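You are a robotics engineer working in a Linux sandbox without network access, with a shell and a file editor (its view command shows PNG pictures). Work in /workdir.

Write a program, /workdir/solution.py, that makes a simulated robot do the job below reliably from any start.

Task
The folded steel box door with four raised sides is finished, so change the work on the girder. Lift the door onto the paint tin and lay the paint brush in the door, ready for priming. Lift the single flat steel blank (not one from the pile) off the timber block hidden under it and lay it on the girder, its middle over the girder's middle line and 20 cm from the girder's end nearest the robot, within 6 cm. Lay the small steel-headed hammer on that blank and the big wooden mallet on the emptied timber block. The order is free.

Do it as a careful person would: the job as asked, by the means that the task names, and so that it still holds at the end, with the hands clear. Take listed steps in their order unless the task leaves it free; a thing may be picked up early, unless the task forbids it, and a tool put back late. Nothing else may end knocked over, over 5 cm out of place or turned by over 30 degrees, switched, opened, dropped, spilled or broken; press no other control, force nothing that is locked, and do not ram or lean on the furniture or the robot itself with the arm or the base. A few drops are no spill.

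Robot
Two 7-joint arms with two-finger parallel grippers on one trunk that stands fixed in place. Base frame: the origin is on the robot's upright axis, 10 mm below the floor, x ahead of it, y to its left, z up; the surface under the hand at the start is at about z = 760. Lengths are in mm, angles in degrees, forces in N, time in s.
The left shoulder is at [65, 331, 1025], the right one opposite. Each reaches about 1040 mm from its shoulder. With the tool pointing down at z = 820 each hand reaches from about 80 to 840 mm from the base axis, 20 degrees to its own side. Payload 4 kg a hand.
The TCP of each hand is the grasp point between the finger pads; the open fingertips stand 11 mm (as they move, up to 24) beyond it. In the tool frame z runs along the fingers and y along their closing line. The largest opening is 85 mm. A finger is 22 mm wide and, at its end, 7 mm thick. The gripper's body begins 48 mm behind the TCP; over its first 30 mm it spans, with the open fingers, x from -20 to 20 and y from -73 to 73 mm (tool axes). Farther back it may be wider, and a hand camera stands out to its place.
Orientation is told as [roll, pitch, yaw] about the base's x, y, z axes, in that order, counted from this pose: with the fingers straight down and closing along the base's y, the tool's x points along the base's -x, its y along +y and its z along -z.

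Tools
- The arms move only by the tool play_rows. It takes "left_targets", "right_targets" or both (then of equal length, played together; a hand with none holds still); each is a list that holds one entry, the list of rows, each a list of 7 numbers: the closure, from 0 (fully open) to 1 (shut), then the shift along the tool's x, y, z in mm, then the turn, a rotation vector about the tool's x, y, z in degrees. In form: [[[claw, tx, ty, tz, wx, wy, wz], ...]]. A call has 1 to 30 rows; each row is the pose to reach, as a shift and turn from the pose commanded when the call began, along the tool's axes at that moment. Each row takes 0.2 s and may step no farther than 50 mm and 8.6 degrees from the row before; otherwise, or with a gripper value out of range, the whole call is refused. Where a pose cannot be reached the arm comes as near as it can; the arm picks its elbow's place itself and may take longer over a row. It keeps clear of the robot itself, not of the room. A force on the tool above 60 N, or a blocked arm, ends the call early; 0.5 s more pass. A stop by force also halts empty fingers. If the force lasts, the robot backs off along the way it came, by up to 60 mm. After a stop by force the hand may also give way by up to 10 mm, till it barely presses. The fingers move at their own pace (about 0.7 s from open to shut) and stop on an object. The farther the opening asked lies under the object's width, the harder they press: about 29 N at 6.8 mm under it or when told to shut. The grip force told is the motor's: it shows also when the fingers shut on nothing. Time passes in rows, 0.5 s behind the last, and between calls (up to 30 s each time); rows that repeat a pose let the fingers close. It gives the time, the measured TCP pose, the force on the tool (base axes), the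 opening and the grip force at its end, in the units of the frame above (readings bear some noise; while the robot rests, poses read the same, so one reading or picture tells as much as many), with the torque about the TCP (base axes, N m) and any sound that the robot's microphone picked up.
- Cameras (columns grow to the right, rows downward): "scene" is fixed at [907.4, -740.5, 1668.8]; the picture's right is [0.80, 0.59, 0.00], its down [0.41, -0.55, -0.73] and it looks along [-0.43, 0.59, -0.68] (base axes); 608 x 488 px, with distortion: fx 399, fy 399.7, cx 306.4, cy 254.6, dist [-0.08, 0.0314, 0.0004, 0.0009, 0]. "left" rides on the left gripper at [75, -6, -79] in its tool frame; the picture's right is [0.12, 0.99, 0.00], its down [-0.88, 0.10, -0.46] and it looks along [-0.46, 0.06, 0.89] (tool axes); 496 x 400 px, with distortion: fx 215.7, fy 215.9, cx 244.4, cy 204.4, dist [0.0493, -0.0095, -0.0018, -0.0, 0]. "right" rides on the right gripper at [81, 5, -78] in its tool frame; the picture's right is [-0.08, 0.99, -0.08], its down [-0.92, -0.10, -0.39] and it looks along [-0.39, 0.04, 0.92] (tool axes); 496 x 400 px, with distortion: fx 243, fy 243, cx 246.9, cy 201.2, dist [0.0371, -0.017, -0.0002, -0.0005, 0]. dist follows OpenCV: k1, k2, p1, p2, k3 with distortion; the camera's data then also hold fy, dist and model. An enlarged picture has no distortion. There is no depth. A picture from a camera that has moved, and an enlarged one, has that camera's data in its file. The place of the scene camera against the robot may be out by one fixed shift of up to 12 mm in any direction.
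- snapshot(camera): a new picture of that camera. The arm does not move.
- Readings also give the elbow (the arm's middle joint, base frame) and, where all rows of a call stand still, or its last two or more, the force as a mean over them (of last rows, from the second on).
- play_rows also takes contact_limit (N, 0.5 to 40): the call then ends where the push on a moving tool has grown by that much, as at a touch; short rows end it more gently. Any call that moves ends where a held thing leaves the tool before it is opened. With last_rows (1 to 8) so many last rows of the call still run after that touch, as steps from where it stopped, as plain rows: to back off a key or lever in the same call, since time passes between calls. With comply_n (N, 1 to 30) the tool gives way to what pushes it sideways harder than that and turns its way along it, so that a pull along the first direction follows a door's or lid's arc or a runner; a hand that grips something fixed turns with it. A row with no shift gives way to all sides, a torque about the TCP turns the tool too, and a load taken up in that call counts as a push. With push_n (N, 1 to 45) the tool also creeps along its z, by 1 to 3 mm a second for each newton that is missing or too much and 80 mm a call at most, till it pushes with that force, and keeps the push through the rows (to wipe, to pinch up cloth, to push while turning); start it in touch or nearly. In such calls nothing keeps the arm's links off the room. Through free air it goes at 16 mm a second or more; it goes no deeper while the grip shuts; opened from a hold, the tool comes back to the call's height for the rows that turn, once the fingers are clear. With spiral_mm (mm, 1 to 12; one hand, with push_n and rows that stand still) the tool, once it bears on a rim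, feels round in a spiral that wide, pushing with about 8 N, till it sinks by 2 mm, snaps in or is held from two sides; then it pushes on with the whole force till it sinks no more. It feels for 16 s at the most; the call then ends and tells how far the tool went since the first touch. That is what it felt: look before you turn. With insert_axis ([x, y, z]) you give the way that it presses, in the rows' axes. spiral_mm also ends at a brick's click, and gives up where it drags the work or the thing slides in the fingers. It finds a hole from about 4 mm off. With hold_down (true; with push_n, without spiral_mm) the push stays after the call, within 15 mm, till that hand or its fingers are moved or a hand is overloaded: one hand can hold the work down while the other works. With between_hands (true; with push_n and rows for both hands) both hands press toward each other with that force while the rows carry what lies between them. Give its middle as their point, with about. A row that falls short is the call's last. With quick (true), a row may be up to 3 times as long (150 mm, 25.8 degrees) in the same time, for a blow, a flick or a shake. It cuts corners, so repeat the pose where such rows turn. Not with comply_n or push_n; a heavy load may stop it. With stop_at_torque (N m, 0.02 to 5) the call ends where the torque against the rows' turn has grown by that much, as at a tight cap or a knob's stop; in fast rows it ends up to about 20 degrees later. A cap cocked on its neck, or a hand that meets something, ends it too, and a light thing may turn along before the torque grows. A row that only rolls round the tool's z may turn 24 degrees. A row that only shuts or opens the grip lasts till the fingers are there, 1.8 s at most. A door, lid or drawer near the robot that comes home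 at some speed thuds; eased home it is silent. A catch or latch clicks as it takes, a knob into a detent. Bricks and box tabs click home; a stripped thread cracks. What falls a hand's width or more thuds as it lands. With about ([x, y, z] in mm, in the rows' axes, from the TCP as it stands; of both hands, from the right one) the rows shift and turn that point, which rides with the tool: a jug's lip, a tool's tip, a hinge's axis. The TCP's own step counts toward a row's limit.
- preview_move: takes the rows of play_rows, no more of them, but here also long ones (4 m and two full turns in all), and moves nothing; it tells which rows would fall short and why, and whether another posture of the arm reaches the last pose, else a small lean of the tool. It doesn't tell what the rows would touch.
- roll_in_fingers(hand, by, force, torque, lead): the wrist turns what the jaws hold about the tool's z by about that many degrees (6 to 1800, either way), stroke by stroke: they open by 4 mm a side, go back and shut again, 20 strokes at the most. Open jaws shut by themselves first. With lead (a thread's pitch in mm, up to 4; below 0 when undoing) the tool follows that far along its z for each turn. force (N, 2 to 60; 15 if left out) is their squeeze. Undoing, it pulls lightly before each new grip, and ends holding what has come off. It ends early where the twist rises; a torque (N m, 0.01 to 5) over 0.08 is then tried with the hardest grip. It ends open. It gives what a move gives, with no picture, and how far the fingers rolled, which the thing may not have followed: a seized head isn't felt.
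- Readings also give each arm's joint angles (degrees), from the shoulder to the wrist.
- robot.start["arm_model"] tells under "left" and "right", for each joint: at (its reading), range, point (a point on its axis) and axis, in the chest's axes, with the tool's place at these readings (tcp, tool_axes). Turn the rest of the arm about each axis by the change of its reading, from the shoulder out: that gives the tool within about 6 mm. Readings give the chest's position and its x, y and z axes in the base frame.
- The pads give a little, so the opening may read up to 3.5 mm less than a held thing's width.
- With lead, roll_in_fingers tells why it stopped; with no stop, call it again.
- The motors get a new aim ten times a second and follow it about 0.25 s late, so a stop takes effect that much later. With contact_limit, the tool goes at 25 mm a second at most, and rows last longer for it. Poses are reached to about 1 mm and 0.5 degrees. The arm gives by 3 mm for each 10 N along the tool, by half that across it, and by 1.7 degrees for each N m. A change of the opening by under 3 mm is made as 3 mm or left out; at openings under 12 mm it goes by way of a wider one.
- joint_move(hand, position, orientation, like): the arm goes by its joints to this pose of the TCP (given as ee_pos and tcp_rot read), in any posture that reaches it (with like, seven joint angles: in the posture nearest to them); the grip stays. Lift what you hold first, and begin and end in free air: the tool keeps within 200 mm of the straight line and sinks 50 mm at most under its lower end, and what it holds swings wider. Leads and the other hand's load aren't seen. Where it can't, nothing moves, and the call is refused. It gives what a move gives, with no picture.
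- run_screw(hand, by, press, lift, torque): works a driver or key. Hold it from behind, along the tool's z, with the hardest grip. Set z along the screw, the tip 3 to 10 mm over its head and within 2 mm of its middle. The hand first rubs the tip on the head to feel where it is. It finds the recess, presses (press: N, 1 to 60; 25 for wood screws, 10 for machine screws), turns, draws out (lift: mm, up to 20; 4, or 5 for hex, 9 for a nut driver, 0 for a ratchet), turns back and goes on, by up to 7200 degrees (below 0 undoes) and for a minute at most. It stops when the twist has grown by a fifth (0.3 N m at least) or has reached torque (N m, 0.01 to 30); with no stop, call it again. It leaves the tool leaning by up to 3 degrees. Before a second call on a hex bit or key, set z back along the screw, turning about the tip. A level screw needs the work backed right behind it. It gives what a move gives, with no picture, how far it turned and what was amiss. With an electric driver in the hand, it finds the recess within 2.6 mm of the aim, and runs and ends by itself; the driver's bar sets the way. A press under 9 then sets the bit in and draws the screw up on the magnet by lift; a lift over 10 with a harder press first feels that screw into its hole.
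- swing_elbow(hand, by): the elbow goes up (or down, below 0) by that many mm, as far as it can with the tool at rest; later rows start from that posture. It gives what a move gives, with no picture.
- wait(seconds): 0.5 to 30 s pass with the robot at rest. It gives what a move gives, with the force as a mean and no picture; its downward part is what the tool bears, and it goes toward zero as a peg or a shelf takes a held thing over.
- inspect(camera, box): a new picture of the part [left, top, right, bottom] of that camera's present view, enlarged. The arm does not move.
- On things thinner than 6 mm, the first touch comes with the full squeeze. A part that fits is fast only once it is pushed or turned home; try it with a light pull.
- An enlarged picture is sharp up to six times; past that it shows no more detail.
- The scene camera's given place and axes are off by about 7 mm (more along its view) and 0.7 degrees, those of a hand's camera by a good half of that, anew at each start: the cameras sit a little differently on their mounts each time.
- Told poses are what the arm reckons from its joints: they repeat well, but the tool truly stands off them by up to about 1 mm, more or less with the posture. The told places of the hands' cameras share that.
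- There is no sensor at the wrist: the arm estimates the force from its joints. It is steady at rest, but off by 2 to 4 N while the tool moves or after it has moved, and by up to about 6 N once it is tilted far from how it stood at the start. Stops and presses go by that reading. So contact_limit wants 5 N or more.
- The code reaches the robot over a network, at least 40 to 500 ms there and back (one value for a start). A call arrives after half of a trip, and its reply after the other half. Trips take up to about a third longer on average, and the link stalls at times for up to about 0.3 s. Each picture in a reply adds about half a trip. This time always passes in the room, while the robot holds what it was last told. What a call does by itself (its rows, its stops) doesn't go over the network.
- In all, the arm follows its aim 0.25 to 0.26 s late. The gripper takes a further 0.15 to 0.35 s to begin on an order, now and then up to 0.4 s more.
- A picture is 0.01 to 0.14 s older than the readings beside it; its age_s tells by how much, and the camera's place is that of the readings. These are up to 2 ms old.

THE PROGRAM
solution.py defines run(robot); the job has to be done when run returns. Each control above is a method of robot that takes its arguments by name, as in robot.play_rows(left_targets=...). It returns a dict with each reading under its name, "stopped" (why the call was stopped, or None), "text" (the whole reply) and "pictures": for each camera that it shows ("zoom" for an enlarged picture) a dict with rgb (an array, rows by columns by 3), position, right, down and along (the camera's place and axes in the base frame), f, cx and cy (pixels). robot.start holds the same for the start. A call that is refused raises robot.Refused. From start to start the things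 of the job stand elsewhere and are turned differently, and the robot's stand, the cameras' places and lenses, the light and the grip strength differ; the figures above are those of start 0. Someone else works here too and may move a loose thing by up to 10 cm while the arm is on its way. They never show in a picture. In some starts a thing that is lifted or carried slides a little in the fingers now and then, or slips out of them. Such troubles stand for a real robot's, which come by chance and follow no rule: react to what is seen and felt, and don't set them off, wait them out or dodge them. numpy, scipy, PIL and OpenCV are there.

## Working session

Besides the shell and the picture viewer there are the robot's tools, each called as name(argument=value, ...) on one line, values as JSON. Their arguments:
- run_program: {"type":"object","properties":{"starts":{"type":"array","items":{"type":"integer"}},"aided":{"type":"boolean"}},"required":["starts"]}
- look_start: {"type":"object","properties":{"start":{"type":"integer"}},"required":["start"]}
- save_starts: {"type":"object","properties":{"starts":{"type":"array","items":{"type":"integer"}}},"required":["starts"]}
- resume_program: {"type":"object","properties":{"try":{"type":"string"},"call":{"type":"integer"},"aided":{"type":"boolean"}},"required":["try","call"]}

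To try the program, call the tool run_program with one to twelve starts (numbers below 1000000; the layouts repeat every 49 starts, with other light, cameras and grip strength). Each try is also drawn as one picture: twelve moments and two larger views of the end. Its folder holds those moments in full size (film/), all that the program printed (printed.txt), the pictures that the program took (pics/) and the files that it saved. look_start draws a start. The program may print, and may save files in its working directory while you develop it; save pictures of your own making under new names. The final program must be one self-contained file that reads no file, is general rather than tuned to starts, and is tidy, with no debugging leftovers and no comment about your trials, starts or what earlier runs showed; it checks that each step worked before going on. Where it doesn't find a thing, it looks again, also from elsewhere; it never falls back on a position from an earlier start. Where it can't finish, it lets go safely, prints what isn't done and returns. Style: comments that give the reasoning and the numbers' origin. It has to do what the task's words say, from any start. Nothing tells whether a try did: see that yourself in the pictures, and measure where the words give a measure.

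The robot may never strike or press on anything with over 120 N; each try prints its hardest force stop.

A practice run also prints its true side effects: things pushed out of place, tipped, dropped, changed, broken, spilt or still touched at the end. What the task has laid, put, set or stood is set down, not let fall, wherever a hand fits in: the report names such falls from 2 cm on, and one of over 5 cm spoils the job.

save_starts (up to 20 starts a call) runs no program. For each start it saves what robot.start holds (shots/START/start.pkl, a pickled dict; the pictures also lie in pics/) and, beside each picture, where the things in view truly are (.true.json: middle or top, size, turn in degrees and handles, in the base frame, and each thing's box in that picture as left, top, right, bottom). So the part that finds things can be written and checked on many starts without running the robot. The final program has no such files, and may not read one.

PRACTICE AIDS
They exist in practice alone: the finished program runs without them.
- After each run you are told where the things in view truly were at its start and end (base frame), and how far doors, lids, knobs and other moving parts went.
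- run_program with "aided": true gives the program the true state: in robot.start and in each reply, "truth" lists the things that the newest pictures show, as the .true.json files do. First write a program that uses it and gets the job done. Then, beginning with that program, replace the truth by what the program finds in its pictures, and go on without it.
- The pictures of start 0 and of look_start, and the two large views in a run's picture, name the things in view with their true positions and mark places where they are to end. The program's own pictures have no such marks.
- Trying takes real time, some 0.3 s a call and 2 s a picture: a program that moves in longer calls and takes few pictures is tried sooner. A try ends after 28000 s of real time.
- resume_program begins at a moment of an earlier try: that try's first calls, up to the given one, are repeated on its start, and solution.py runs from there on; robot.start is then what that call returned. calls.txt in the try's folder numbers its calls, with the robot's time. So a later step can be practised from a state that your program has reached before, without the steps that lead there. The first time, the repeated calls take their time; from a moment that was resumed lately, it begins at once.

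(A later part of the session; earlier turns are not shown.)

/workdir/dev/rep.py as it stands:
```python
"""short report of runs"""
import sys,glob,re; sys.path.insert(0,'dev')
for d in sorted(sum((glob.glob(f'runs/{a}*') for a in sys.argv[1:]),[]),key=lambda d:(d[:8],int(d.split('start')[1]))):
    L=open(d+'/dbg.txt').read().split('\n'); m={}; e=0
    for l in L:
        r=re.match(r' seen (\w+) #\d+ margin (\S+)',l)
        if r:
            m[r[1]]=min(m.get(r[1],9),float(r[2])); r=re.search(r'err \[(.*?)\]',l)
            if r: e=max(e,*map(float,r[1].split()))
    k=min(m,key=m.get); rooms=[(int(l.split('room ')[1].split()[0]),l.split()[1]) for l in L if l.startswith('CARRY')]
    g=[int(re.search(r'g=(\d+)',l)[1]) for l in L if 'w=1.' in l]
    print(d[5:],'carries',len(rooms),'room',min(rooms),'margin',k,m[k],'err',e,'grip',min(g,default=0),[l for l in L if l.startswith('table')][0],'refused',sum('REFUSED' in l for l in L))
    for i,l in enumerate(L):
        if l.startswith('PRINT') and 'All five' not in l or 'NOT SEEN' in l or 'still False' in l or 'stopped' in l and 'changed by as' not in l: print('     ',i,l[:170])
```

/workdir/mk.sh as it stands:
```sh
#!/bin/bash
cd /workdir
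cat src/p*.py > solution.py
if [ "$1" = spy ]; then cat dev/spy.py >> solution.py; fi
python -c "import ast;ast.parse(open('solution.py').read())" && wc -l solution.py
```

run_program(starts=[6,8,12,14,21,27], aided=true)

```text
start 6: the program ran to its end; ended at 661 s after 226 calls; force stops 0; side effects: brush was dropped, not set down; paint brush was let fall 14 cm into its place; picture: runs/032_start6/film.png
truly, at the start (base frame, mm): folded box door middle [657.0, 231.0, 936.0], turned -88.0 degrees; paint tin middle [654.0, -298.0, 838.0], turned 19.0 degrees; paint brush middle [306.0, 226.0, 767.0], turned 151.0 degrees; sheet metal blank middle [543.0, 607.0, 936.0], turned -88.0 degrees; steel girder middle [1291.0, 258.0, 847.0], turned -88.0 degrees; ball-pein hammer middle [298.0, -394.0, 770.0], turned 76.0 degrees; wooden mallet middle [333.0, 507.0, 790.0], turned -96.0 degrees; timber block middle [543.0, 607.0, 847.0], turned -88.0 degrees; lock end flange of the seventh blank middle [352.0, 600.0, 936.0], turned to 0.0 degrees (shut 0.0, open 90.0); lock end hem of the seventh blank middle [323.0, 599.0, 936.0], turned to 0.0 degrees (shut 0.0, open 90.0); right side flange of the seventh blank middle [549.0, 446.0, 936.0], turned to 0.0 degrees (shut 0.0, open 90.0); right side hem of the seventh blank middle [550.0, 417.0, 936.0], turned to 0.0 degrees (shut 0.0, open 90.0); lock end hem of the folded box door middle [489.0, 225.0, 976.0], turned to 172.0 degrees (shut 0.0, open 90.0); lock end flange of the folded box door middle [488.0, 225.0, 959.0], turned to 90.0 degrees (shut 0.0, open 90.0); left side hem of the folded box door middle [652.0, 369.0, 976.0], turned to 172.0 degrees (shut 0.0, open 90.0); right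 side hem of the folded box door middle [662.0, 94.0, 976.0], turned to 172.0 degrees (shut 0.0, open 90.0)
truly, at the end (base frame, mm): folded box door middle [655.0, -298.0, 917.0], turned -88.0 degrees; paint tin middle [654.0, -298.0, 838.0], turned 19.0 degrees; paint brush middle [540.0, -305.0, 926.0], turned 94.0 degrees; sheet metal blank middle [693.0, 227.0, 936.0], turned -87.0 degrees; steel girder middle [1291.0, 258.0, 847.0], turned -88.0 degrees; ball-pein hammer middle [700.0, 215.0, 948.0], turned 107.0 degrees; wooden mallet middle [455.0, 599.0, 955.0], turned -6.0 degrees; timber block middle [543.0, 607.0, 847.0], turned -88.0 degrees; lock end hem of the folded box door middle [487.0, -304.0, 957.0], turned to 172.0 degrees (shut 0.0, open 90.0); lock end flange of the folded box door middle [486.0, -304.0, 940.0], turned to 90.0 degrees (shut 0.0, open 90.0); right side hem of the folded box door middle [660.0, -435.0, 957.0], turned to 172.1 degrees (shut 0.0, open 90.0); lock end hem of the seventh blank middle [473.0, 216.0, 936.0], turned to -0.0 degrees (shut 0.0, open 90.0); right side flange of the folded box door middle [660.0, -436.0, 940.0], turned to 90.0 degrees (shut 0.0, open 90.0); lock end flange of the seventh blank middle [502.0, 218.0, 936.0], turned to -0.0 degrees (shut 0.0, open 90.0); left side hem of the seventh blank middle [684.0, 417.0, 936.0], turned to -0.0 degrees (shut 0.0, open 90.0); left side flange of the seventh blank middle [686.0, 388.0, 936.0], turned to -0.0 degrees (shut 0.0, open 90.0)
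truly, parts that move: lock end flange of the seventh blank turns from 0 (shut) to 90 (open) degrees: 0 at the start, 0 to 0 on the way, -0 at the end; lock end hem of the seventh blank turns from 0 (shut) to 90 (open) degrees: 0 at the start, 0 to 0 on the way, -0 at the end; right side flange of the seventh blank turns from 0 (shut) to 90 (open) degrees: 0 at the start, 0 to 0 on the way, -0 at the end; right side hem of the seventh blank turns from 0 (shut) to 90 (open) degrees: 0 at the start, 0 to 0 on the way, -0 at the end; lock end hem of the folded box door turns from 0 (shut) to 90 (open) degrees: 172 at the start, 172 to 172 on the way, 172 at the end; lock end flange of the folded box door turns from 0 (shut) to 90 (open) degrees: 90 at the start, 90 to 90 on the way, 90 at the end; left side hem of the folded box door turns from 0 (shut) to 90 (open) degrees: 172 at the start, 172 to 172.1 on the way, 172.1 at the end; right side hem of the folded box door turns from 0 (shut) to 90 (open) degrees: 172 at the start, 172 to 172.1 on the way, 172.1 at the end
While moving the brush: it slipped out of the fingers.
While moving the hammer: the hammer is no longer where it was seen.
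All five things are seen in their places.

start 8: the program ran to its end; ended at 879 s after 302 calls; force stops 0; side effects: brush on the floor; brush was dropped, not set down; picture: runs/032_start8/film.png
truly, at the start (base frame, mm): folded box door middle [750.0, 68.0, 936.0], turned -84.0 degrees; paint tin middle [852.0, -309.0, 837.0], turned 26.0 degrees; paint brush middle [442.0, -20.0, 767.0], turned -39.0 degrees; sheet metal blank middle [613.0, 436.0, 936.0], turned -84.0 degrees; steel girder middle [1382.0, 134.0, 847.0], turned -84.0 degrees; ball-pein hammer middle [536.0, -486.0, 770.0], turned 41.0 degrees; wooden mallet middle [368.0, 449.0, 790.0], turned -87.0 degrees; timber block middle [613.0, 436.0, 847.0], turned -84.0 degrees; lock end hem of the folded box door middle [583.0, 51.0, 976.0], turned to 172.0 degrees (shut 0.0, open 90.0); lock end flange of the folded box door middle [582.0, 51.0, 958.0], turned to 90.0 degrees (shut 0.0, open 90.0); lock end hem of the seventh blank middle [393.0, 414.0, 936.0], turned to 0.0 degrees (shut 0.0, open 90.0); lock end flange of the seventh blank middle [422.0, 417.0, 936.0], turned to 0.0 degrees (shut 0.0, open 90.0); right side hem of the folded box door middle [764.0, -69.0, 976.0], turned to 172.0 degrees (shut 0.0, open 90.0); right side flange of the folded box door middle [764.0, -70.0, 959.0], turned to 90.0 degrees (shut 0.0, open 90.0); right side hem of the seventh blank middle [632.0, 247.0, 936.0], turned to 0.0 degrees (shut 0.0, open 90.0); right side flange of the seventh blank middle [629.0, 276.0, 936.0], turned to 0.0 degrees (shut 0.0, open 90.0)
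truly, at the end (base frame, mm): folded box door middle [854.0, -309.0, 917.0], turned -85.0 degrees; paint brush middle [248.0, 143.0, 16.0], turned 120.0 degrees; sheet metal blank middle [783.0, 73.0, 936.0], turned -76.0 degrees; steel girder middle [1382.0, 134.0, 847.0], turned -84.0 degrees; ball-pein hammer middle [766.0, 61.0, 948.0], turned 36.0 degrees; wooden mallet middle [522.0, 423.0, 955.0], turned -2.0 degrees; timber block middle [613.0, 436.0, 847.0], turned -84.0 degrees
truly, parts that move: lock end hem of the folded box door turns from 0 (shut) to 90 (open) degrees: 172 at the start, 172 to 172 on the way, 172 at the end; lock end flange of the folded box door turns from 0 (shut) to 90 (open) degrees: 90 at the start, 90 to 90 on the way, 90 at the end; lock end hem of the seventh blank turns from 0 (shut) to 90 (open) degrees: 0 at the start, 0 to 0 on the way, -0 at the end; lock end flange of the seventh blank turns from 0 (shut) to 90 (open) degrees: 0 at the start, 0 to 0 on the way, -0 at the end; right side hem of the folded box door turns from 0 (shut) to 90 (open) degrees: 172 at the start, 172 to 172.1 on the way, 172.1 at the end; right side flange of the folded box door turns from 0 (shut) to 90 (open) degrees: 90 at the start, 90 to 90 on the way, 90 at the end; right side hem of the seventh blank turns from 0 (shut) to 90 (open) degrees: 0 at the start, 0 to 0 on the way, -0 at the end; right side flange of the seventh blank turns from 0 (shut) to 90 (open) degrees: 0 at the start, 0 to 0 on the way, -0 at the end
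While moving the brush: it slipped out of the fingers.
Cannot get the brush in the door for now: the brush was not found.
Cannot get the brush in the door for now: the right hand fell short by 72 mm and 0 degrees.
Cannot get the brush in the door for now: the right hand fell short by 71 mm and 0 degrees.
Cannot get the brush in the door for now: the right hand fell short by 71 mm and 0 degrees.
Not done: the brush in the door.

start 12: the program ran to its end; ended at 852 s after 314 calls; force stops 0; side effects: brush was dropped, not set down; picture: runs/032_start12/film.png
truly, at the start (base frame, mm): folded box door middle [826.0, 28.0, 919.0], turned -88.0 degrees; paint tin middle [827.0, -560.0, 821.0], turned 85.0 degrees; paint brush middle [471.0, 30.0, 750.0], turned 163.0 degrees; sheet metal blank middle [712.0, 404.0, 919.0], turned -88.0 degrees; steel girder middle [1460.0, 54.0, 830.0], turned -88.0 degrees; ball-pein hammer middle [567.0, -434.0, 753.0], turned 170.0 degrees; wooden mallet middle [414.0, 339.0, 773.0], turned -101.0 degrees; timber block middle [712.0, 404.0, 830.0], turned -88.0 degrees; lock end hem of the seventh blank middle [492.0, 396.0, 919.0], turned to 0.0 degrees (shut 0.0, open 90.0); lock end flange of the seventh blank middle [521.0, 397.0, 919.0], turned to 0.0 degrees (shut 0.0, open 90.0); lock end hem of the folded box door middle [658.0, 22.0, 959.0], turned to 172.0 degrees (shut 0.0, open 90.0); lock end flange of the folded box door middle [657.0, 22.0, 942.0], turned to 90.0 degrees (shut 0.0, open 90.0); right side hem of the seventh blank middle [719.0, 214.0, 919.0], turned to 0.0 degrees (shut 0.0, open 90.0); right side flange of the seventh blank middle [718.0, 243.0, 919.0], turned to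 0.0 degrees (shut 0.0, open 90.0)
truly, at the end (base frame, mm): folded box door middle [822.0, -555.0, 900.0], turned -119.0 degrees; paint brush middle [734.0, -606.0, 909.0], turned 164.0 degrees; sheet metal blank middle [861.0, 34.0, 919.0], turned -88.0 degrees; steel girder middle [1460.0, 54.0, 830.0], turned -88.0 degrees; ball-pein hammer middle [786.0, 21.0, 931.0], turned -133.0 degrees; wooden mallet middle [630.0, 396.0, 939.0], turned -6.0 degrees; timber block middle [712.0, 404.0, 830.0], turned -88.0 degrees; lock end hem of the folded box door middle [675.0, -474.0, 940.0], turned to 172.0 degrees (shut 0.0, open 90.0); lock end flange of the folded box door middle [674.0, -473.0, 923.0], turned to 90.0 degrees (shut 0.0, open 90.0)
truly, parts that move: lock end hem of the seventh blank turns from 0 (shut) to 90 (open) degrees: 0 at the start, 0 to 0 on the way, -0 at the end; lock end flange of the seventh blank turns from 0 (shut) to 90 (open) degrees: 0 at the start, 0 to 0 on the way, -0 at the end; lock end hem of the folded box door turns from 0 (shut) to 90 (open) degrees: 172 at the start, 172 to 172 on the way, 172 at the end; lock end flange of the folded box door turns from 0 (shut) to 90 (open) degrees: 90 at the start, 90 to 90 on the way, 90 at the end; right side hem of the seventh blank turns from 0 (shut) to 90 (open) degrees: 0 at the start, 0 to 0 on the way, -0 at the end; right side flange of the seventh blank turns from 0 (shut) to 90 (open) degrees: 0 at the start, 0 to 0 on the way, 0 at the end; left side flange of the seventh blank turns from 0 (shut) to 90 (open) degrees: -0 at the start, -0 to -0 on the way, 0 at the end; left side hem of the seventh blank turns from 0 (shut) to 90 (open) degrees: -0 at the start, -0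 to -0 on the way, -0 at the end
While moving the brush: it slipped out of the fingers.
While moving the brush: it slipped out of the fingers.
While moving the brush: it slipped out of the fingers.
While moving the brush: it slipped out of the fingers.
While moving the brush: it slipped out of the fingers.
All five things are seen in their places.

start 14: the program ran to its end; ended at 906 s after 284 calls; force stops 0; side effects: brush was dropped, not set down; picture: runs/032_start14/film.png
truly, at the start (base frame, mm): folded box door middle [775.0, -5.0, 922.0], turned -89.0 degrees; paint tin middle [819.0, -366.0, 823.0], turned -164.0 degrees; paint brush middle [358.0, -227.0, 752.0], turned 25.0 degrees; sheet metal blank middle [668.0, 373.0, 922.0], turned -89.0 degrees; steel girder middle [1410.0, 10.0, 833.0], turned -89.0 degrees; ball-pein hammer middle [497.0, -430.0, 756.0], turned 152.0 degrees; wooden mallet middle [359.0, 54.0, 776.0], turned 73.0 degrees; timber block middle [668.0, 373.0, 833.0], turned -89.0 degrees; lock end hem of the folded box door middle [607.0, -8.0, 962.0], turned to 172.0 degrees (shut 0.0, open 90.0); lock end hem of the seventh blank middle [447.0, 369.0, 922.0], turned to 0.0 degrees (shut 0.0, open 90.0); lock end flange of the folded box door middle [606.0, -8.0, 944.0], turned to 90.0 degrees (shut 0.0, open 90.0); lock end flange of the seventh blank middle [476.0, 369.0, 922.0], turned to 0.0 degrees (shut 0.0, open 90.0); right side hem of the seventh blank middle [671.0, 182.0, 922.0], turned to 0.0 degrees (shut 0.0, open 90.0); right side flange of the seventh blank middle [671.0, 211.0, 922.0], turned to 0.0 degrees (shut 0.0, open 90.0)
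truly, at the end (base frame, mm): folded box door middle [821.0, -367.0, 903.0], turned -89.0 degrees; paint brush middle [820.0, -367.0, 911.0], turned 61.0 degrees; sheet metal blank middle [815.0, -7.0, 922.0], turned -89.0 degrees; steel girder middle [1410.0, 10.0, 833.0], turned -89.0 degrees; ball-pein hammer middle [828.0, -9.0, 934.0], turned 151.0 degrees; wooden mallet middle [579.0, 376.0, 941.0], turned 9.0 degrees; timber block middle [668.0, 373.0, 833.0], turned -89.0 degrees; lock end hem of the folded box door middle [653.0, -370.0, 943.0], turned to 172.0 degrees (shut 0.0, open 90.0); lock end flange of the folded box door middle [652.0, -370.0, 925.0], turned to 90.0 degrees (shut 0.0, open 90.0)
truly, parts that move: lock end hem of the folded box door turns from 0 (shut) to 90 (open) degrees: 172 at the start, 172 to 172 on the way, 172 at the end; lock end hem of the seventh blank turns from 0 (shut) to 90 (open) degrees: 0 at the start, 0 to 0 on the way, -0 at the end; lock end flange of the folded box door turns from 0 (shut) to 90 (open) degrees: 90 at the start, 90 to 90 on the way, 90 at the end; lock end flange of the seventh blank turns from 0 (shut) to 90 (open) degrees: 0 at the start, 0 to 0 on the way, -0 at the end; right side hem of the seventh blank turns from 0 (shut) to 90 (open) degrees: 0 at the start, 0 to 0 on the way, -0 at the end; right side flange of the seventh blank turns from 0 (shut) to 90 (open) degrees: 0 at the start, 0 to 0 on the way, 0 at the end; left side flange of the seventh blank turns from 0 (shut) to 90 (open) degrees: -0 at the start, -0 to -0 on the way, -0 at the end; left side hem of the seventh blank turns from 0 (shut) to 90 (open) degrees: -0 at the start, -0 to -0 on the way, -0 at the end
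While moving the brush: it slipped out of the fingers.
While moving the brush: it slipped out of the fingers.
While moving the brush: it slipped out of the fingers.
All five things are seen in their places.

start 21: the program ran to its end; ended at 1150 s after 390 calls; force stops 0; side effects: brush was dropped, not set down; picture: runs/032_start21/film.png
truly, at the start (base frame, mm): folded box door middle [790.0, -13.0, 933.0], turned -87.0 degrees; paint tin middle [784.0, -495.0, 834.0], turned 121.0 degrees; paint brush middle [373.0, -238.0, 764.0], turned -128.0 degrees; sheet metal blank middle [673.0, 362.0, 933.0], turned -87.0 degrees; steel girder middle [1424.0, 19.0, 844.0], turned -87.0 degrees; ball-pein hammer middle [500.0, -423.0, 767.0], turned 176.0 degrees; wooden mallet middle [371.0, 271.0, 787.0], turned -67.0 degrees; timber block middle [673.0, 362.0, 844.0], turned -87.0 degrees; lock end hem of the seventh blank middle [452.0, 352.0, 933.0], turned to 0.0 degrees (shut 0.0, open 90.0); lock end flange of the seventh blank middle [482.0, 353.0, 933.0], turned to 0.0 degrees (shut 0.0, open 90.0); lock end hem of the folded box door middle [622.0, -20.0, 973.0], turned to 172.0 degrees (shut 0.0, open 90.0); lock end flange of the folded box door middle [621.0, -20.0, 955.0], turned to 90.0 degrees (shut 0.0, open 90.0); right side hem of the seventh blank middle [682.0, 172.0, 933.0], turned to 0.0 degrees (shut 0.0, open 90.0); right side flange of the seventh blank middle [680.0, 201.0, 933.0], turned to 0.0 degrees (shut 0.0, open 90.0)
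truly, at the end (base frame, mm): folded box door middle [783.0, -497.0, 914.0], turned -119.0 degrees; paint tin middle [784.0, -495.0, 834.0], turned 121.0 degrees; paint brush middle [585.0, -77.0, 764.0], turned -69.0 degrees; sheet metal blank middle [832.0, -8.0, 933.0], turned -86.0 degrees; steel girder middle [1424.0, 19.0, 844.0], turned -87.0 degrees; ball-pein hammer middle [815.0, -19.0, 945.0], turned 152.0 degrees; wooden mallet middle [589.0, 353.0, 953.0], turned -5.0 degrees; timber block middle [673.0, 362.0, 844.0], turned -87.0 degrees; lock end hem of the folded box door middle [636.0, -417.0, 954.0], turned to 172.0 degrees (shut 0.0, open 90.0); lock end flange of the folded box door middle [635.0, -417.0, 936.0], turned to 90.0 degrees (shut 0.0, open 90.0); right side hem of the folded box door middle [718.0, -618.0, 954.0], turned to 172.1 degrees (shut 0.0, open 90.0)
truly, parts that move: lock end hem of the seventh blank turns from 0 (shut) to 90 (open) degrees: 0 at the start, 0 to 0 on the way, -0 at the end; lock end flange of the seventh blank turns from 0 (shut) to 90 (open) degrees: 0 at the start, 0 to 0 on the way, -0 at the end; lock end hem of the folded box door turns from 0 (shut) to 90 (open) degrees: 172 at the start, 172 to 172 on the way, 172 at the end; lock end flange of the folded box door turns from 0 (shut) to 90 (open) degrees: 90 at the start, 90 to 90 on the way, 90 at the end; right side hem of the seventh blank turns from 0 (shut) to 90 (open) degrees: 0 at the start, 0 to 0 on the way, -0 at the end; right side flange of the seventh blank turns from 0 (shut) to 90 (open) degrees: 0 at the start, 0 to 0 on the way, 0 at the end; left side flange of the seventh blank turns from 0 (shut) to 90 (open) degrees: -0 at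 the start, -0 to -0 on the way, 0 at the end; left side hem of the seventh blank turns from 0 (shut) to 90 (open) degrees: -0 at the start, -0 to -0 on the way, -0 at the end
While moving the brush: it slipped out of the fingers.
While moving the brush: it slipped out of the fingers.
While moving the brush: it slipped out of the fingers.
While moving the brush: the move was stopped: stopped in row 11 (left hand): the force on the tool changed by as much as was asked; the commanded pose now lies on the row's line, as far along as the tool got.
While moving the brush: the move was stopped: stopped in row 6 (left hand): the force on the tool changed by as much as was asked; the commanded pose now lies on the row's line, as far along as the tool got.
While moving the brush: the move was stopped: stopped in row 6 (left hand): the force on the tool changed by as much as was asked; the commanded pose now lies on the row's line, as far along as the tool got.
While moving the brush: the move was stopped: stopped in row 6 (right hand): the force on the tool changed by as much as was asked; the commanded pose now lies on the row's line, as far along as the tool got.
While moving the brush: the move was stopped: stopped in row 6 (left hand): the force on the tool changed by as much as was asked; the commanded pose now lies on the row's line, as far along as the tool got.
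Not done: the brush in the door.

start 27: the program ran to its end; ended at 1266 s after 413 calls; force stops 0; side effects: brush on the floor; brush was dropped, not set down; picture: runs/032_start27/film.png
truly, at the start (base frame, mm): folded box door middle [717.0, 171.0, 934.0], turned -86.0 degrees; paint tin middle [651.0, -421.0, 836.0], turned -72.0 degrees; paint brush middle [508.0, -183.0, 765.0], turned 76.0 degrees; sheet metal blank middle [592.0, 544.0, 934.0], turned -86.0 degrees; steel girder middle [1350.0, 218.0, 845.0], turned -86.0 degrees; ball-pein hammer middle [376.0, -272.0, 768.0], turned -87.0 degrees; wooden mallet middle [441.0, 326.0, 788.0], turned -154.0 degrees; timber block middle [592.0, 544.0, 845.0], turned -86.0 degrees; lock end hem of the folded box door middle [549.0, 160.0, 974.0], turned to 172.0 degrees (shut 0.0, open 90.0); lock end flange of the folded box door middle [549.0, 160.0, 957.0], turned to 90.0 degrees (shut 0.0, open 90.0); right side hem of the folded box door middle [726.0, 34.0, 974.0], turned to 172.0 degrees (shut 0.0, open 90.0); right side flange of the folded box door middle [727.0, 33.0, 957.0], turned to 90.0 degrees (shut 0.0, open 90.0); lock end hem of the seventh blank middle [371.0, 529.0, 934.0], turned to 0.0 degrees (shut 0.0, open 90.0); right side hem of the seventh blank middle [604.0, 354.0, 934.0], turned to 0.0 degrees (shut 0.0, open 90.0); lock end flange of the seventh blank middle [400.0, 531.0, 934.0], turned to 0.0 degrees (shut 0.0, open 90.0)
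truly, at the end (base frame, mm): folded box door middle [653.0, -423.0, 915.0], turned -94.0 degrees; paint tin middle [651.0, -421.0, 836.0], turned -72.0 degrees; sheet metal blank middle [752.0, 172.0, 934.0], turned -86.0 degrees; steel girder middle [1350.0, 218.0, 845.0], turned -86.0 degrees; ball-pein hammer middle [765.0, 187.0, 946.0], turned -26.0 degrees; wooden mallet middle [506.0, 535.0, 954.0], turned -4.0 degrees; timber block middle [592.0, 544.0, 845.0], turned -86.0 degrees; lock end hem of the folded box door middle [485.0, -411.0, 955.0], turned to 172.0 degrees (shut 0.0, open 90.0); lock end flange of the folded box door middle [484.0, -411.0, 938.0], turned to 90.0 degrees (shut 0.0, open 90.0); right side hem of the folded box door middle [643.0, -560.0, 955.0], turned to 172.1 degrees (shut 0.0, open 90.0); right side flange of the folded box door middle [642.0, -561.0, 938.0], turned to 90.0 degrees (shut 0.0, open 90.0)
truly, parts that move: lock end hem of the folded box door turns from 0 (shut) to 90 (open) degrees: 172 at the start, 172 to 172 on the way, 172 at the end; lock end flange of the folded box door turns from 0 (shut) to 90 (open) degrees: 90 at the start, 90 to 90 on the way, 90 at the end; right side hem of the folded box door turns from 0 (shut) to 90 (open) degrees: 172 at the start, 172 to 172.1 on the way, 172.1 at the end; right side flange of the folded box door turns from 0 (shut) to 90 (open) degrees: 90 at the start, 90 to 90 on the way, 90 at the end; lock end hem of the seventh blank turns from 0 (shut) to 90 (open) degrees: 0 at the start, 0 to 0 on the way, -0 at the end; right side hem of the seventh blank turns from 0 (shut) to 90 (open) degrees: 0 at the start, 0 to 0 on the way, -0 at the end; lock end flange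 of the seventh blank turns from 0 (shut) to 90 (open) degrees: 0 at the start, 0 to 0 on the way, -0 at the end; right side flange of the seventh blank turns from 0 (shut) to 90 (open) degrees: 0 at the start, 0 to 0 on the way, 0 at the end
While moving the brush: it slipped out of the fingers.
Cannot get the brush in the door for now: the brush was not found.
Cannot get the brush in the door for now: the brush was not found.
Cannot get the brush in the door for now: the brush was not found.
Cannot get the brush in the door for now: the brush was not found.
Not done: the brush in the door.
```

```bash
cd /workdir && export OMP_NUM_THREADS=1; ./mk.sh; python dev/rep.py 032
```

```text
1736 solution.py
032_start6 carries 6 room (32, 'blank') margin mallet 0.11 err 3.0 grip 27 table 758.7 759.0 refused 0
      10 PRINT INJECT brush left [ 544.8  224.4 1073.7]
      11 PRINT While moving the brush: it slipped out of the fingers.
      60 PRINT While moving the hammer: the hammer is no longer where it was seen.
032_start8 carries 5 room (34, 'blank') margin brush -0.26 err 1054.0 grip 28 table 759.9 758.0 refused 0
      10 PRINT !! 43 heard thud
      11 PRINT !! 44 heard thud
      12 PRINT INJECT brush right [ 546.3   10.7 1074.9]
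      13 PRINT While moving the brush: it slipped out of the fingers.
      18  NOT SEEN brush 18
      23  NOT SEEN brush 32
      24 PRINT Cannot get the brush in the door for now: the brush was not found.
      50  NOT SEEN brush 45
      52 PRINT Cannot get the brush in the door for now: the right hand fell short by 72 mm and 0 degrees.
      70 PRINT Cannot get the brush in the door for now: the right hand fell short by 71 mm and 0 degrees.
      95 PRINT Cannot get the brush in the door for now: the right hand fell short by 71 mm and 0 degrees.
      102 PRINT Not done: the brush in the door.
032_start12 carries 9 room (22, 'brush') margin tin 0.1 err 3.0 grip 16 table 741.9 742.0 refused 2
      10    c41 t=111 r p=[429, 42, 879] F=[1, 0, 0] w=36.5 g=0 stopped in row 13 (right hand): the held thing left the tool; the comm
      11 PRINT While moving the brush: it slipped out of the fingers.
      19 PRINT !! 63 heard thud, thud
      20 PRINT INJECT brush right [ 558.5    2.6 1056.9]
      21 PRINT While moving the brush: it slipped out of the fingers.
      29 PRINT !! 87 heard thud
      30    c87 t=247 r p=[641, -157, 1081] F=[1, 0, 1] w=36.7 g=0 stopped in row 6 (right hand): the held thing left the tool; the comma
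      31 PRINT INJECT brush right [ 767.8  -47.8 1056.9]
      32 PRINT While moving the brush: it slipped out of the fingers.
      40    c108 t=305 r p=[649, -288, 829] F=[1, 0, -1] w=37.2 g=0 stopped in row 8 (right hand): the held thing left the tool; the comma
      41 PRINT While moving the brush: it slipped out of the fingers.
      49 PRINT !! 127 heard thud
      50 PRINT INJECT brush right [ 787.2  -59.7 1056.9]
      51 PRINT While moving the brush: it slipped out of the fingers.
032_start14 carries 8 room (25, 'brush') margin brush 0.01 err 10.0 grip 37 table 743.4 744.0 refused 0
      10 PRINT !! 42 heard thud
      11 PRINT INJECT brush right [ 530.7  -95.6 1058.4]
      12 PRINT While moving the brush: it slipped out of the fingers.
      20 PRINT !! 65 heard thud
      21 PRINT INJECT brush left [ 580.4  -82.2 1058.4]
      22 PRINT While moving the brush: it slipped out of the fingers.
      30 PRINT !! 90 heard thud
      31 PRINT INJECT brush right [ 560.9 -112.5 1058.4]
      32 PRINT While moving the brush: it slipped out of the fingers.
032_start21 carries 13 room (-19, 'brush') margin tin 0.12 err 6.0 grip 25 table 758.0 755.0 refused 1
      10    c40 t=107 l p=[361, -252, 848] F=[1, -1, 3] w=37.2 g=0 stopped in row 8 (left hand): the held thing left the tool; the comman
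      11 PRINT While moving the brush: it slipped out of the fingers.
      19 PRINT !! 63 heard thud, thud
      20 PRINT INJECT brush left [ 619.6  -96.  1073. ]
      21 PRINT While moving the brush: it slipped out of the fingers.
      29 PRINT !! 87 heard thud
      30 PRINT INJECT brush right [ 582.7  -71.3 1073. ]
      31 PRINT While moving the brush: it slipped out of the fingers.
      39 PRINT While moving the brush: the move was stopped: stopped in row 11 (left hand): the force on the tool changed by as much as was asked; the commanded pose now lies on t
      47 PRINT While moving the brush: the move was stopped: stopped in row 6 (left hand): the force on the tool changed by as much as was asked; the commanded pose now lies on th
      55 PRINT While moving the brush: the move was stopped: stopped in row 6 (left hand): the force on the tool changed by as much as was asked; the commanded pose now lies on th
      63 PRINT While moving the brush: the move was stopped: stopped in row 6 (right hand): the force on the tool changed by as much as was asked; the commanded pose now lies on t
      71 PRINT While moving the brush: the move was stopped: stopped in row 6 (left hand): the force on the tool changed by as much as was asked; the commanded pose now lies on th
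      153 PRINT Not done: the brush in the door.
032_start27 carries 5 room (39, 'blank') margin brush -0.28 err 447.0 grip 38 table 755.9 757.0 refused 0
      10 PRINT !! 42 heard thud
      11 PRINT !! 43 heard thud
      12 PRINT INJECT brush left [ 546.7  -74.1 1070.9]
      13 PRINT While moving the brush: it slipped out of the fingers.
      18  NOT SEEN brush 18
      23  NOT SEEN brush 32
      24 PRINT Cannot get the brush in the door for now: the brush was not found.
      48  NOT SEEN brush 45
      53  NOT SEEN brush 59
      54 PRINT Cannot get the brush in the door for now: the brush was not found.
      75  NOT SEEN brush 69
      80  NOT SEEN brush 83
      81 PRINT Cannot get the brush in the door for now: the brush was not found.
      109  NOT SEEN brush 101
      114  NOT SEEN brush 115
      115 PRINT Cannot get the brush in the door for now: the brush was not found.
      122 PRINT Not done: the brush in the door.
```

```bash
cd /workdir && wc -l src/*.py && cat mk.sh
```

```text
  293 src/p1_base.py
  264 src/p2_plan.py
  188 src/p2b_tools.py
   44 src/p3a_views.py
  163 src/p3b_pictures.py
  187 src/p3c_match.py
  152 src/p3d_eyes.py
  205 src/p4_arms.py
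  240 src/p5_job.py
 1736 total
#!/bin/bash
cd /workdir
cat src/p*.py > solution.py
if [ "$1" = spy ]; then cat dev/spy.py >> solution.py; fi
python -c "import ast;ast.parse(open('solution.py').read())" && wc -l solution.py
```

```bash
cd /workdir && cat src/p5_job.py
```

```text
# ---------------------------------------------------------------- the job
# support: what it is to end on. after: the step that has to be done before. aside: the tool to get clear first.
# load: N that each hand still bears when the thing is about to land.
Step = namedtuple("Step", "words support after aside load")
# The order is free. The brush goes in first, while the door still lies firmly on the girder.
STEPS = {"brush": Step("the brush in the door", "door", None, "brush", 1),
         "door": Step("the door on the tin", "tin", None, "hammer", 5),
         "blank": Step("the blank on the girder", "girder", "door", "mallet", 5),
         "hammer": Step("the hammer on the blank", "blank", "blank", "hammer", 3),
         "mallet": Step("the mallet on the timber block", "block", "blank", "mallet", 3)}
EASY = 18.0                # room that is worth no detour to improve on
HOPELESS = -25.0           # room at which the hand would surely touch, or fall short
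ROUNDS = 8                 # of looking and carrying, for each step


class Job:
    def __init__(self, robot):
        self.arms = Arms(robot)
        self.eyes = Eyes(self.arms)
        self.things = self.eyes.things
        self.false_alarms = set()      # things that seemed moved from close by, but proved not to be
        self.failed = {name: [] for name in STEPS}      # holds with which an arm touched something or fell short
        self.stuck = set()             # steps whose thing was sought everywhere in vain, or for which no way was found
        self.rounds = dict.fromkeys(STEPS, 0)
        self.edge = None

    def work(self):
        self.eyes.look_round()
        # The table's edge runs square to the girder, and each tool has its weight over the table.
        self.edge = min((seen_from(self.things["girder"], weight_of(name, self.things[name]))[0, 3]
                         for name in TOOLS if name not in self.eyes.doubtful), default=0)
        self.do_steps()
        # A later step may have disturbed an earlier one unseen, so each is looked at once more, and mended if need be.
        self.eyes.doubtful.update(STEPS)
        self.do_steps()

    def do_steps(self):
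        """Work on the first step that is not seen to be done, until none is left that is worth another round."""
        self.stuck.clear()
        while name := next(filter(self.due, STEPS), None):
            self.rounds[name] += 1
            try:
                self.step(name)
            except Setback as setback:
                print(f"Cannot get {STEPS[name].words} for now: {setback}.")
                self.stuck.add(name)

    def due(self, name):
        after = STEPS[name].after
        return name not in self.stuck and self.rounds[name] < ROUNDS and not self.done(name) and (not after or self.done(after))

    def done(self, name):
        """Whether the thing was last seen where the task wants it."""
        support = STEPS[name].support
        if name not in self.things or {name, support} & self.eyes.doubtful:
            return False
        T = self.things[name]
        if name == "blank":       # 15 of the 60 mm allowed are kept for errors of sight
            return distance(T, blank_goal(self.things))[0] < 45
        return bearing(self.things, name, T, support) > 20

    def step(self, name):
        """Look at what is in doubt, and make the next carry unless the thing is seen in its place."""
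        self.eyes.settle(STEPS[name].support)
        self.eyes.settle(name)
        if not self.done(name):
            if name == "door" and bearing(self.things, name, self.things[name], "tin") < 0:
                self.eyes.look_at("tin")      # it was last seen a good while ago, and the door will hide it
            self.attempt(*self.next_carry(name))

    def attempt(self, name, carry, support):
        """One carry, and a look at what came of it."""
        before, moved = dict(self.things), None
        riders = [tool for tool in TOOLS if name in TOPS and bearing(before, tool, before[tool], name) > 0]
        try:
            self.carry(name, carry, support)
        except Setback as setback:
            print(f"While moving the {name}: {setback}.")
            moved = setback.moved
            if setback.hindered:
                self.failed[name].append(carry.holds)
        if name not in TOOLS:          # a sheet that is moved may open the way, or the view
            self.stuck.clear()
        for tool in riders:
            self.things[tool] = self.things[name] @ seen_from(before[name], before[tool])
        self.eyes.doubtful.update({name, moved or name, *riders})
        for thing in (moved or name, name, *riders):
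            self.eyes.settle(thing)
        if name in TOOLS and support and self.eyes.has_moved(support, self.eyes.last_look):
            self.eyes.doubtful.add(support)
        if moved and apart(moved, before[moved], self.things[moved]).max() < 5:
            self.false_alarms.add(moved)

    def plan(self, name, things):
        if name == "door":
            return choose_door_carry(things, self.failed[name])
        if name == "blank":
            return plan_blank(things, self.failed[name])
        return plan_tool(name, things, *TOOL_GOALS[name](things), self.failed[name])

    def next_carry(self, name):
        """What to carry next for this step, how, and onto what.

        A tool is first put aside if it would be hard to take from under a sheet that is about to overhang it, or if
        no one hand reaches both it and its goal."""
        carry, tool = self.plan(name, self.things), STEPS[name].aside
        if tool not in self.eyes.doubtful and not self.done(tool):
            after = self.things
            if tool != name:
                after = {**after, "blank": blank_goal(after), name: carry.goal}
                after.pop("brush")      # it rides in the door
            later = carry if tool == name else self.plan(tool, after)
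            if later.room < EASY:
                aside = plan_tool(tool, self.things, *parking_goals(tool, self.edge, self.things, after), self.failed[tool])
                if min(aside.room, self.plan(tool, {**after, tool: aside.goal}).room) > max(later.room + 5, HOPELESS):
                    return tool, aside, None
        if carry.room < HOPELESS:
            raise Setback(f"no hand can get at the {name} and take it there")
        return name, carry, STEPS[name].support

    def check_unmoved(self, name, hands, **options):
        if name not in self.false_alarms and self.eyes.has_moved(name, [*map(self.eyes.view, hands)], **options):
            raise Setback(f"the {name} is no longer where it was seen", moved=name)

    def take(self, name, holds, opening):
        """Bring the hands into their grips and shut them. On any trouble they come out the way they went in."""
        arms, table = self.arms, self.eyes.table
        for hand in HANDS:
            if hand not in holds or hand == "right" and len(holds) == 2:
                arms.rest(hand, table)
        for hand, hold in holds.items():
            arms.travel(hand, hold.approach[0], table, hold.posture)
        arms.set_opening(holds, opening)
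        try:
            self.check_unmoved(name, holds)
            arms.creep({hand: hold.approach[1:-1] for hand, hold in holds.items()})
            if name != "blank":      # level cameras see the sheet edge on
                self.check_unmoved(name, holds)
            arms.creep({hand: hold.approach[-1:] for hand, hold in holds.items()})
            arms.grasp(holds)
            if len(arms.holding(holds)) < len(holds):
                raise Setback("the fingers did not shut on it")
        except Setback:
            arms.set_opening(holds, opening)
            passed = min(leg_at(hold.approach, arms.pose(hand)) for hand, hold in holds.items())
            arms.follow({hand: hold.approach[passed::-1] for hand, hold in holds.items()}, 10)
            raise

    def carry(self, name, carry, support):
        """Take the thing, carry it and set it down. If that fails on the way, it is put back where it lay."""
        arms, holds, way = self.arms, carry.holds, carry.way
        opening = TOOLS[name].opening if name in TOOLS else SHEET_OPENING
        self.take(name, holds, opening)
        grips = {hand: seen_from(way[0], arms.pose(hand)) for hand in holds}
        try:
            self.take_across(name, carry, grips, support)
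            self.set_down(name, *way[-2:], grips)
        except Setback:
            self.take_back(name, carry, grips, opening)
            raise
        self.things[name] = lying(*carry.goal[:2, 3], (carry.goal @ shift(MALLET_HEAD))[2, 3], yaw_of(carry.goal))
        if distance(way[-1], carry.goal)[0] > 1:      # the right hand draws the door the rest of the way
            self.let_go({"left": [way[-1] @ T for T in holds["left"].retreat]}, opening)
            arms.bear([way[-1], carry.goal], {"right": grips["right"]}, 5)
            holds = {"right": holds["right"]}
        self.let_go({hand: [carry.goal @ T for T in hold.retreat] for hand, hold in holds.items()}, opening)

    def let_go(self, ways, opening):
        self.arms.set_opening(ways, opening)
        self.arms.follow({hand: way[:1] for hand, way in ways.items()}, 6)
        if any(len(way) > 1 for way in ways.values()):
            self.arms.follow({hand: way[1:] for hand, way in ways.items()}, 20)

    def take_across(self, name, carry, grips, support):
        """Lift slowly, go across and come down to just over the goal, minding the grip and the support."""
        def go(poses, step):
            stopped = self.arms.bear(poses, grips, step)
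            if len(self.arms.holding(carry.holds)) < len(grips):
                raise Setback("it slipped out of the fingers")
            self.arms.expect({hand: poses[-1] @ grip for hand, grip in grips.items()}, stopped, slack=LANDING / 2)

        way = carry.way
        first, last = np.flatnonzero(way[:, 2, 3] > way[:, 2, 3].max() - 1)[[0, -1]]
        go(way[:first + 1], 10)
        if name == "door":        # later it hides the tin
            self.check_unmoved(support, ["right"], tolerance=10, held={name: way[first]})
        go(way[first:last + 1], 25)
        if name in TOOLS and support:
            self.check_unmoved(support, grips, tolerance=12, held={name: way[last]})
        go(way[last:-1], 10)

    def set_down(self, name, over, goal, grips):
        """Lower the thing until it is felt to bear, which has to be at about the expected height."""
        hand, grip = next(iter(grips.items()))
        under = shift(z=-10 if name == "blank" else -18) @ goal
        for _ in range(2):
            # At 1.7 mm a row the arm's lag adds 2 mm, or 7 N, to the push.
            touched = self.arms.bear([over, goal, under], grips, 1.7, contact_limit=7 + STEPS[name].load)
            height = (self.arms.pose(hand) - goal @ grip)[2, 3]
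            if height < 18:       # it may have slid that far in the fingers
                # The blank gives too softly for a touch to be felt, but the girder cannot have gone.
                if touched or name == "blank":
                    return
                raise Setback("nothing was felt under it")
            self.arms.bear([shift(z=height) @ goal, over], grips, 5)
        raise Setback(f"it met something {height:.0f} mm over its place", hindered=True)

    def take_back(self, name, carry, grips, opening):
        """Go back along the way and let go where the thing lay. A hand that has lost its tool only opens and rises."""
        arms, way, holding = self.arms, carry.way, self.arms.holding(carry.holds)
        hand = (holding or list(grips))[0]
        here = arms.pose(hand) @ np.linalg.inv(grips[hand])
        if not holding and here[2, 3] > way[0, 2, 3] + 15 and name != "blank":
            arms.set_opening(grips, opening)
            self.things[name] = lying(*here[:2, 3], way[0, 2, 3], yaw_of(here))
            return
        arms.bear([here, *way[leg_at(way, here):0:-1], shift(z=10) @ way[0]], grips, 15)
        arms.bear([shift(z=10) @ way[0], way[0]], grips, 1.7, contact_limit=7 + STEPS[name].load)
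        self.let_go({hand: hold.approach[-2::-1] for hand, hold in carry.holds.items()}, opening)

    def finish(self):
        """Take the hands clear, and say what is not done."""
        for hand in HANDS:
            try:
                self.arms.rest(hand, self.eyes.table)
            except Setback as setback:
                print(f"The {hand} hand is not back at rest: {setback}.")
        undone = [step.words for name, step in STEPS.items() if not self.done(name)]
        print("Not done: " + "; ".join(undone) + "." if undone else "All five things are seen in their places.")


def run(robot):
    job = Job(robot)
    try:
        job.work()
    except Setback as setback:
        print(f"Cannot go on: {setback}.")
    job.finish()
```

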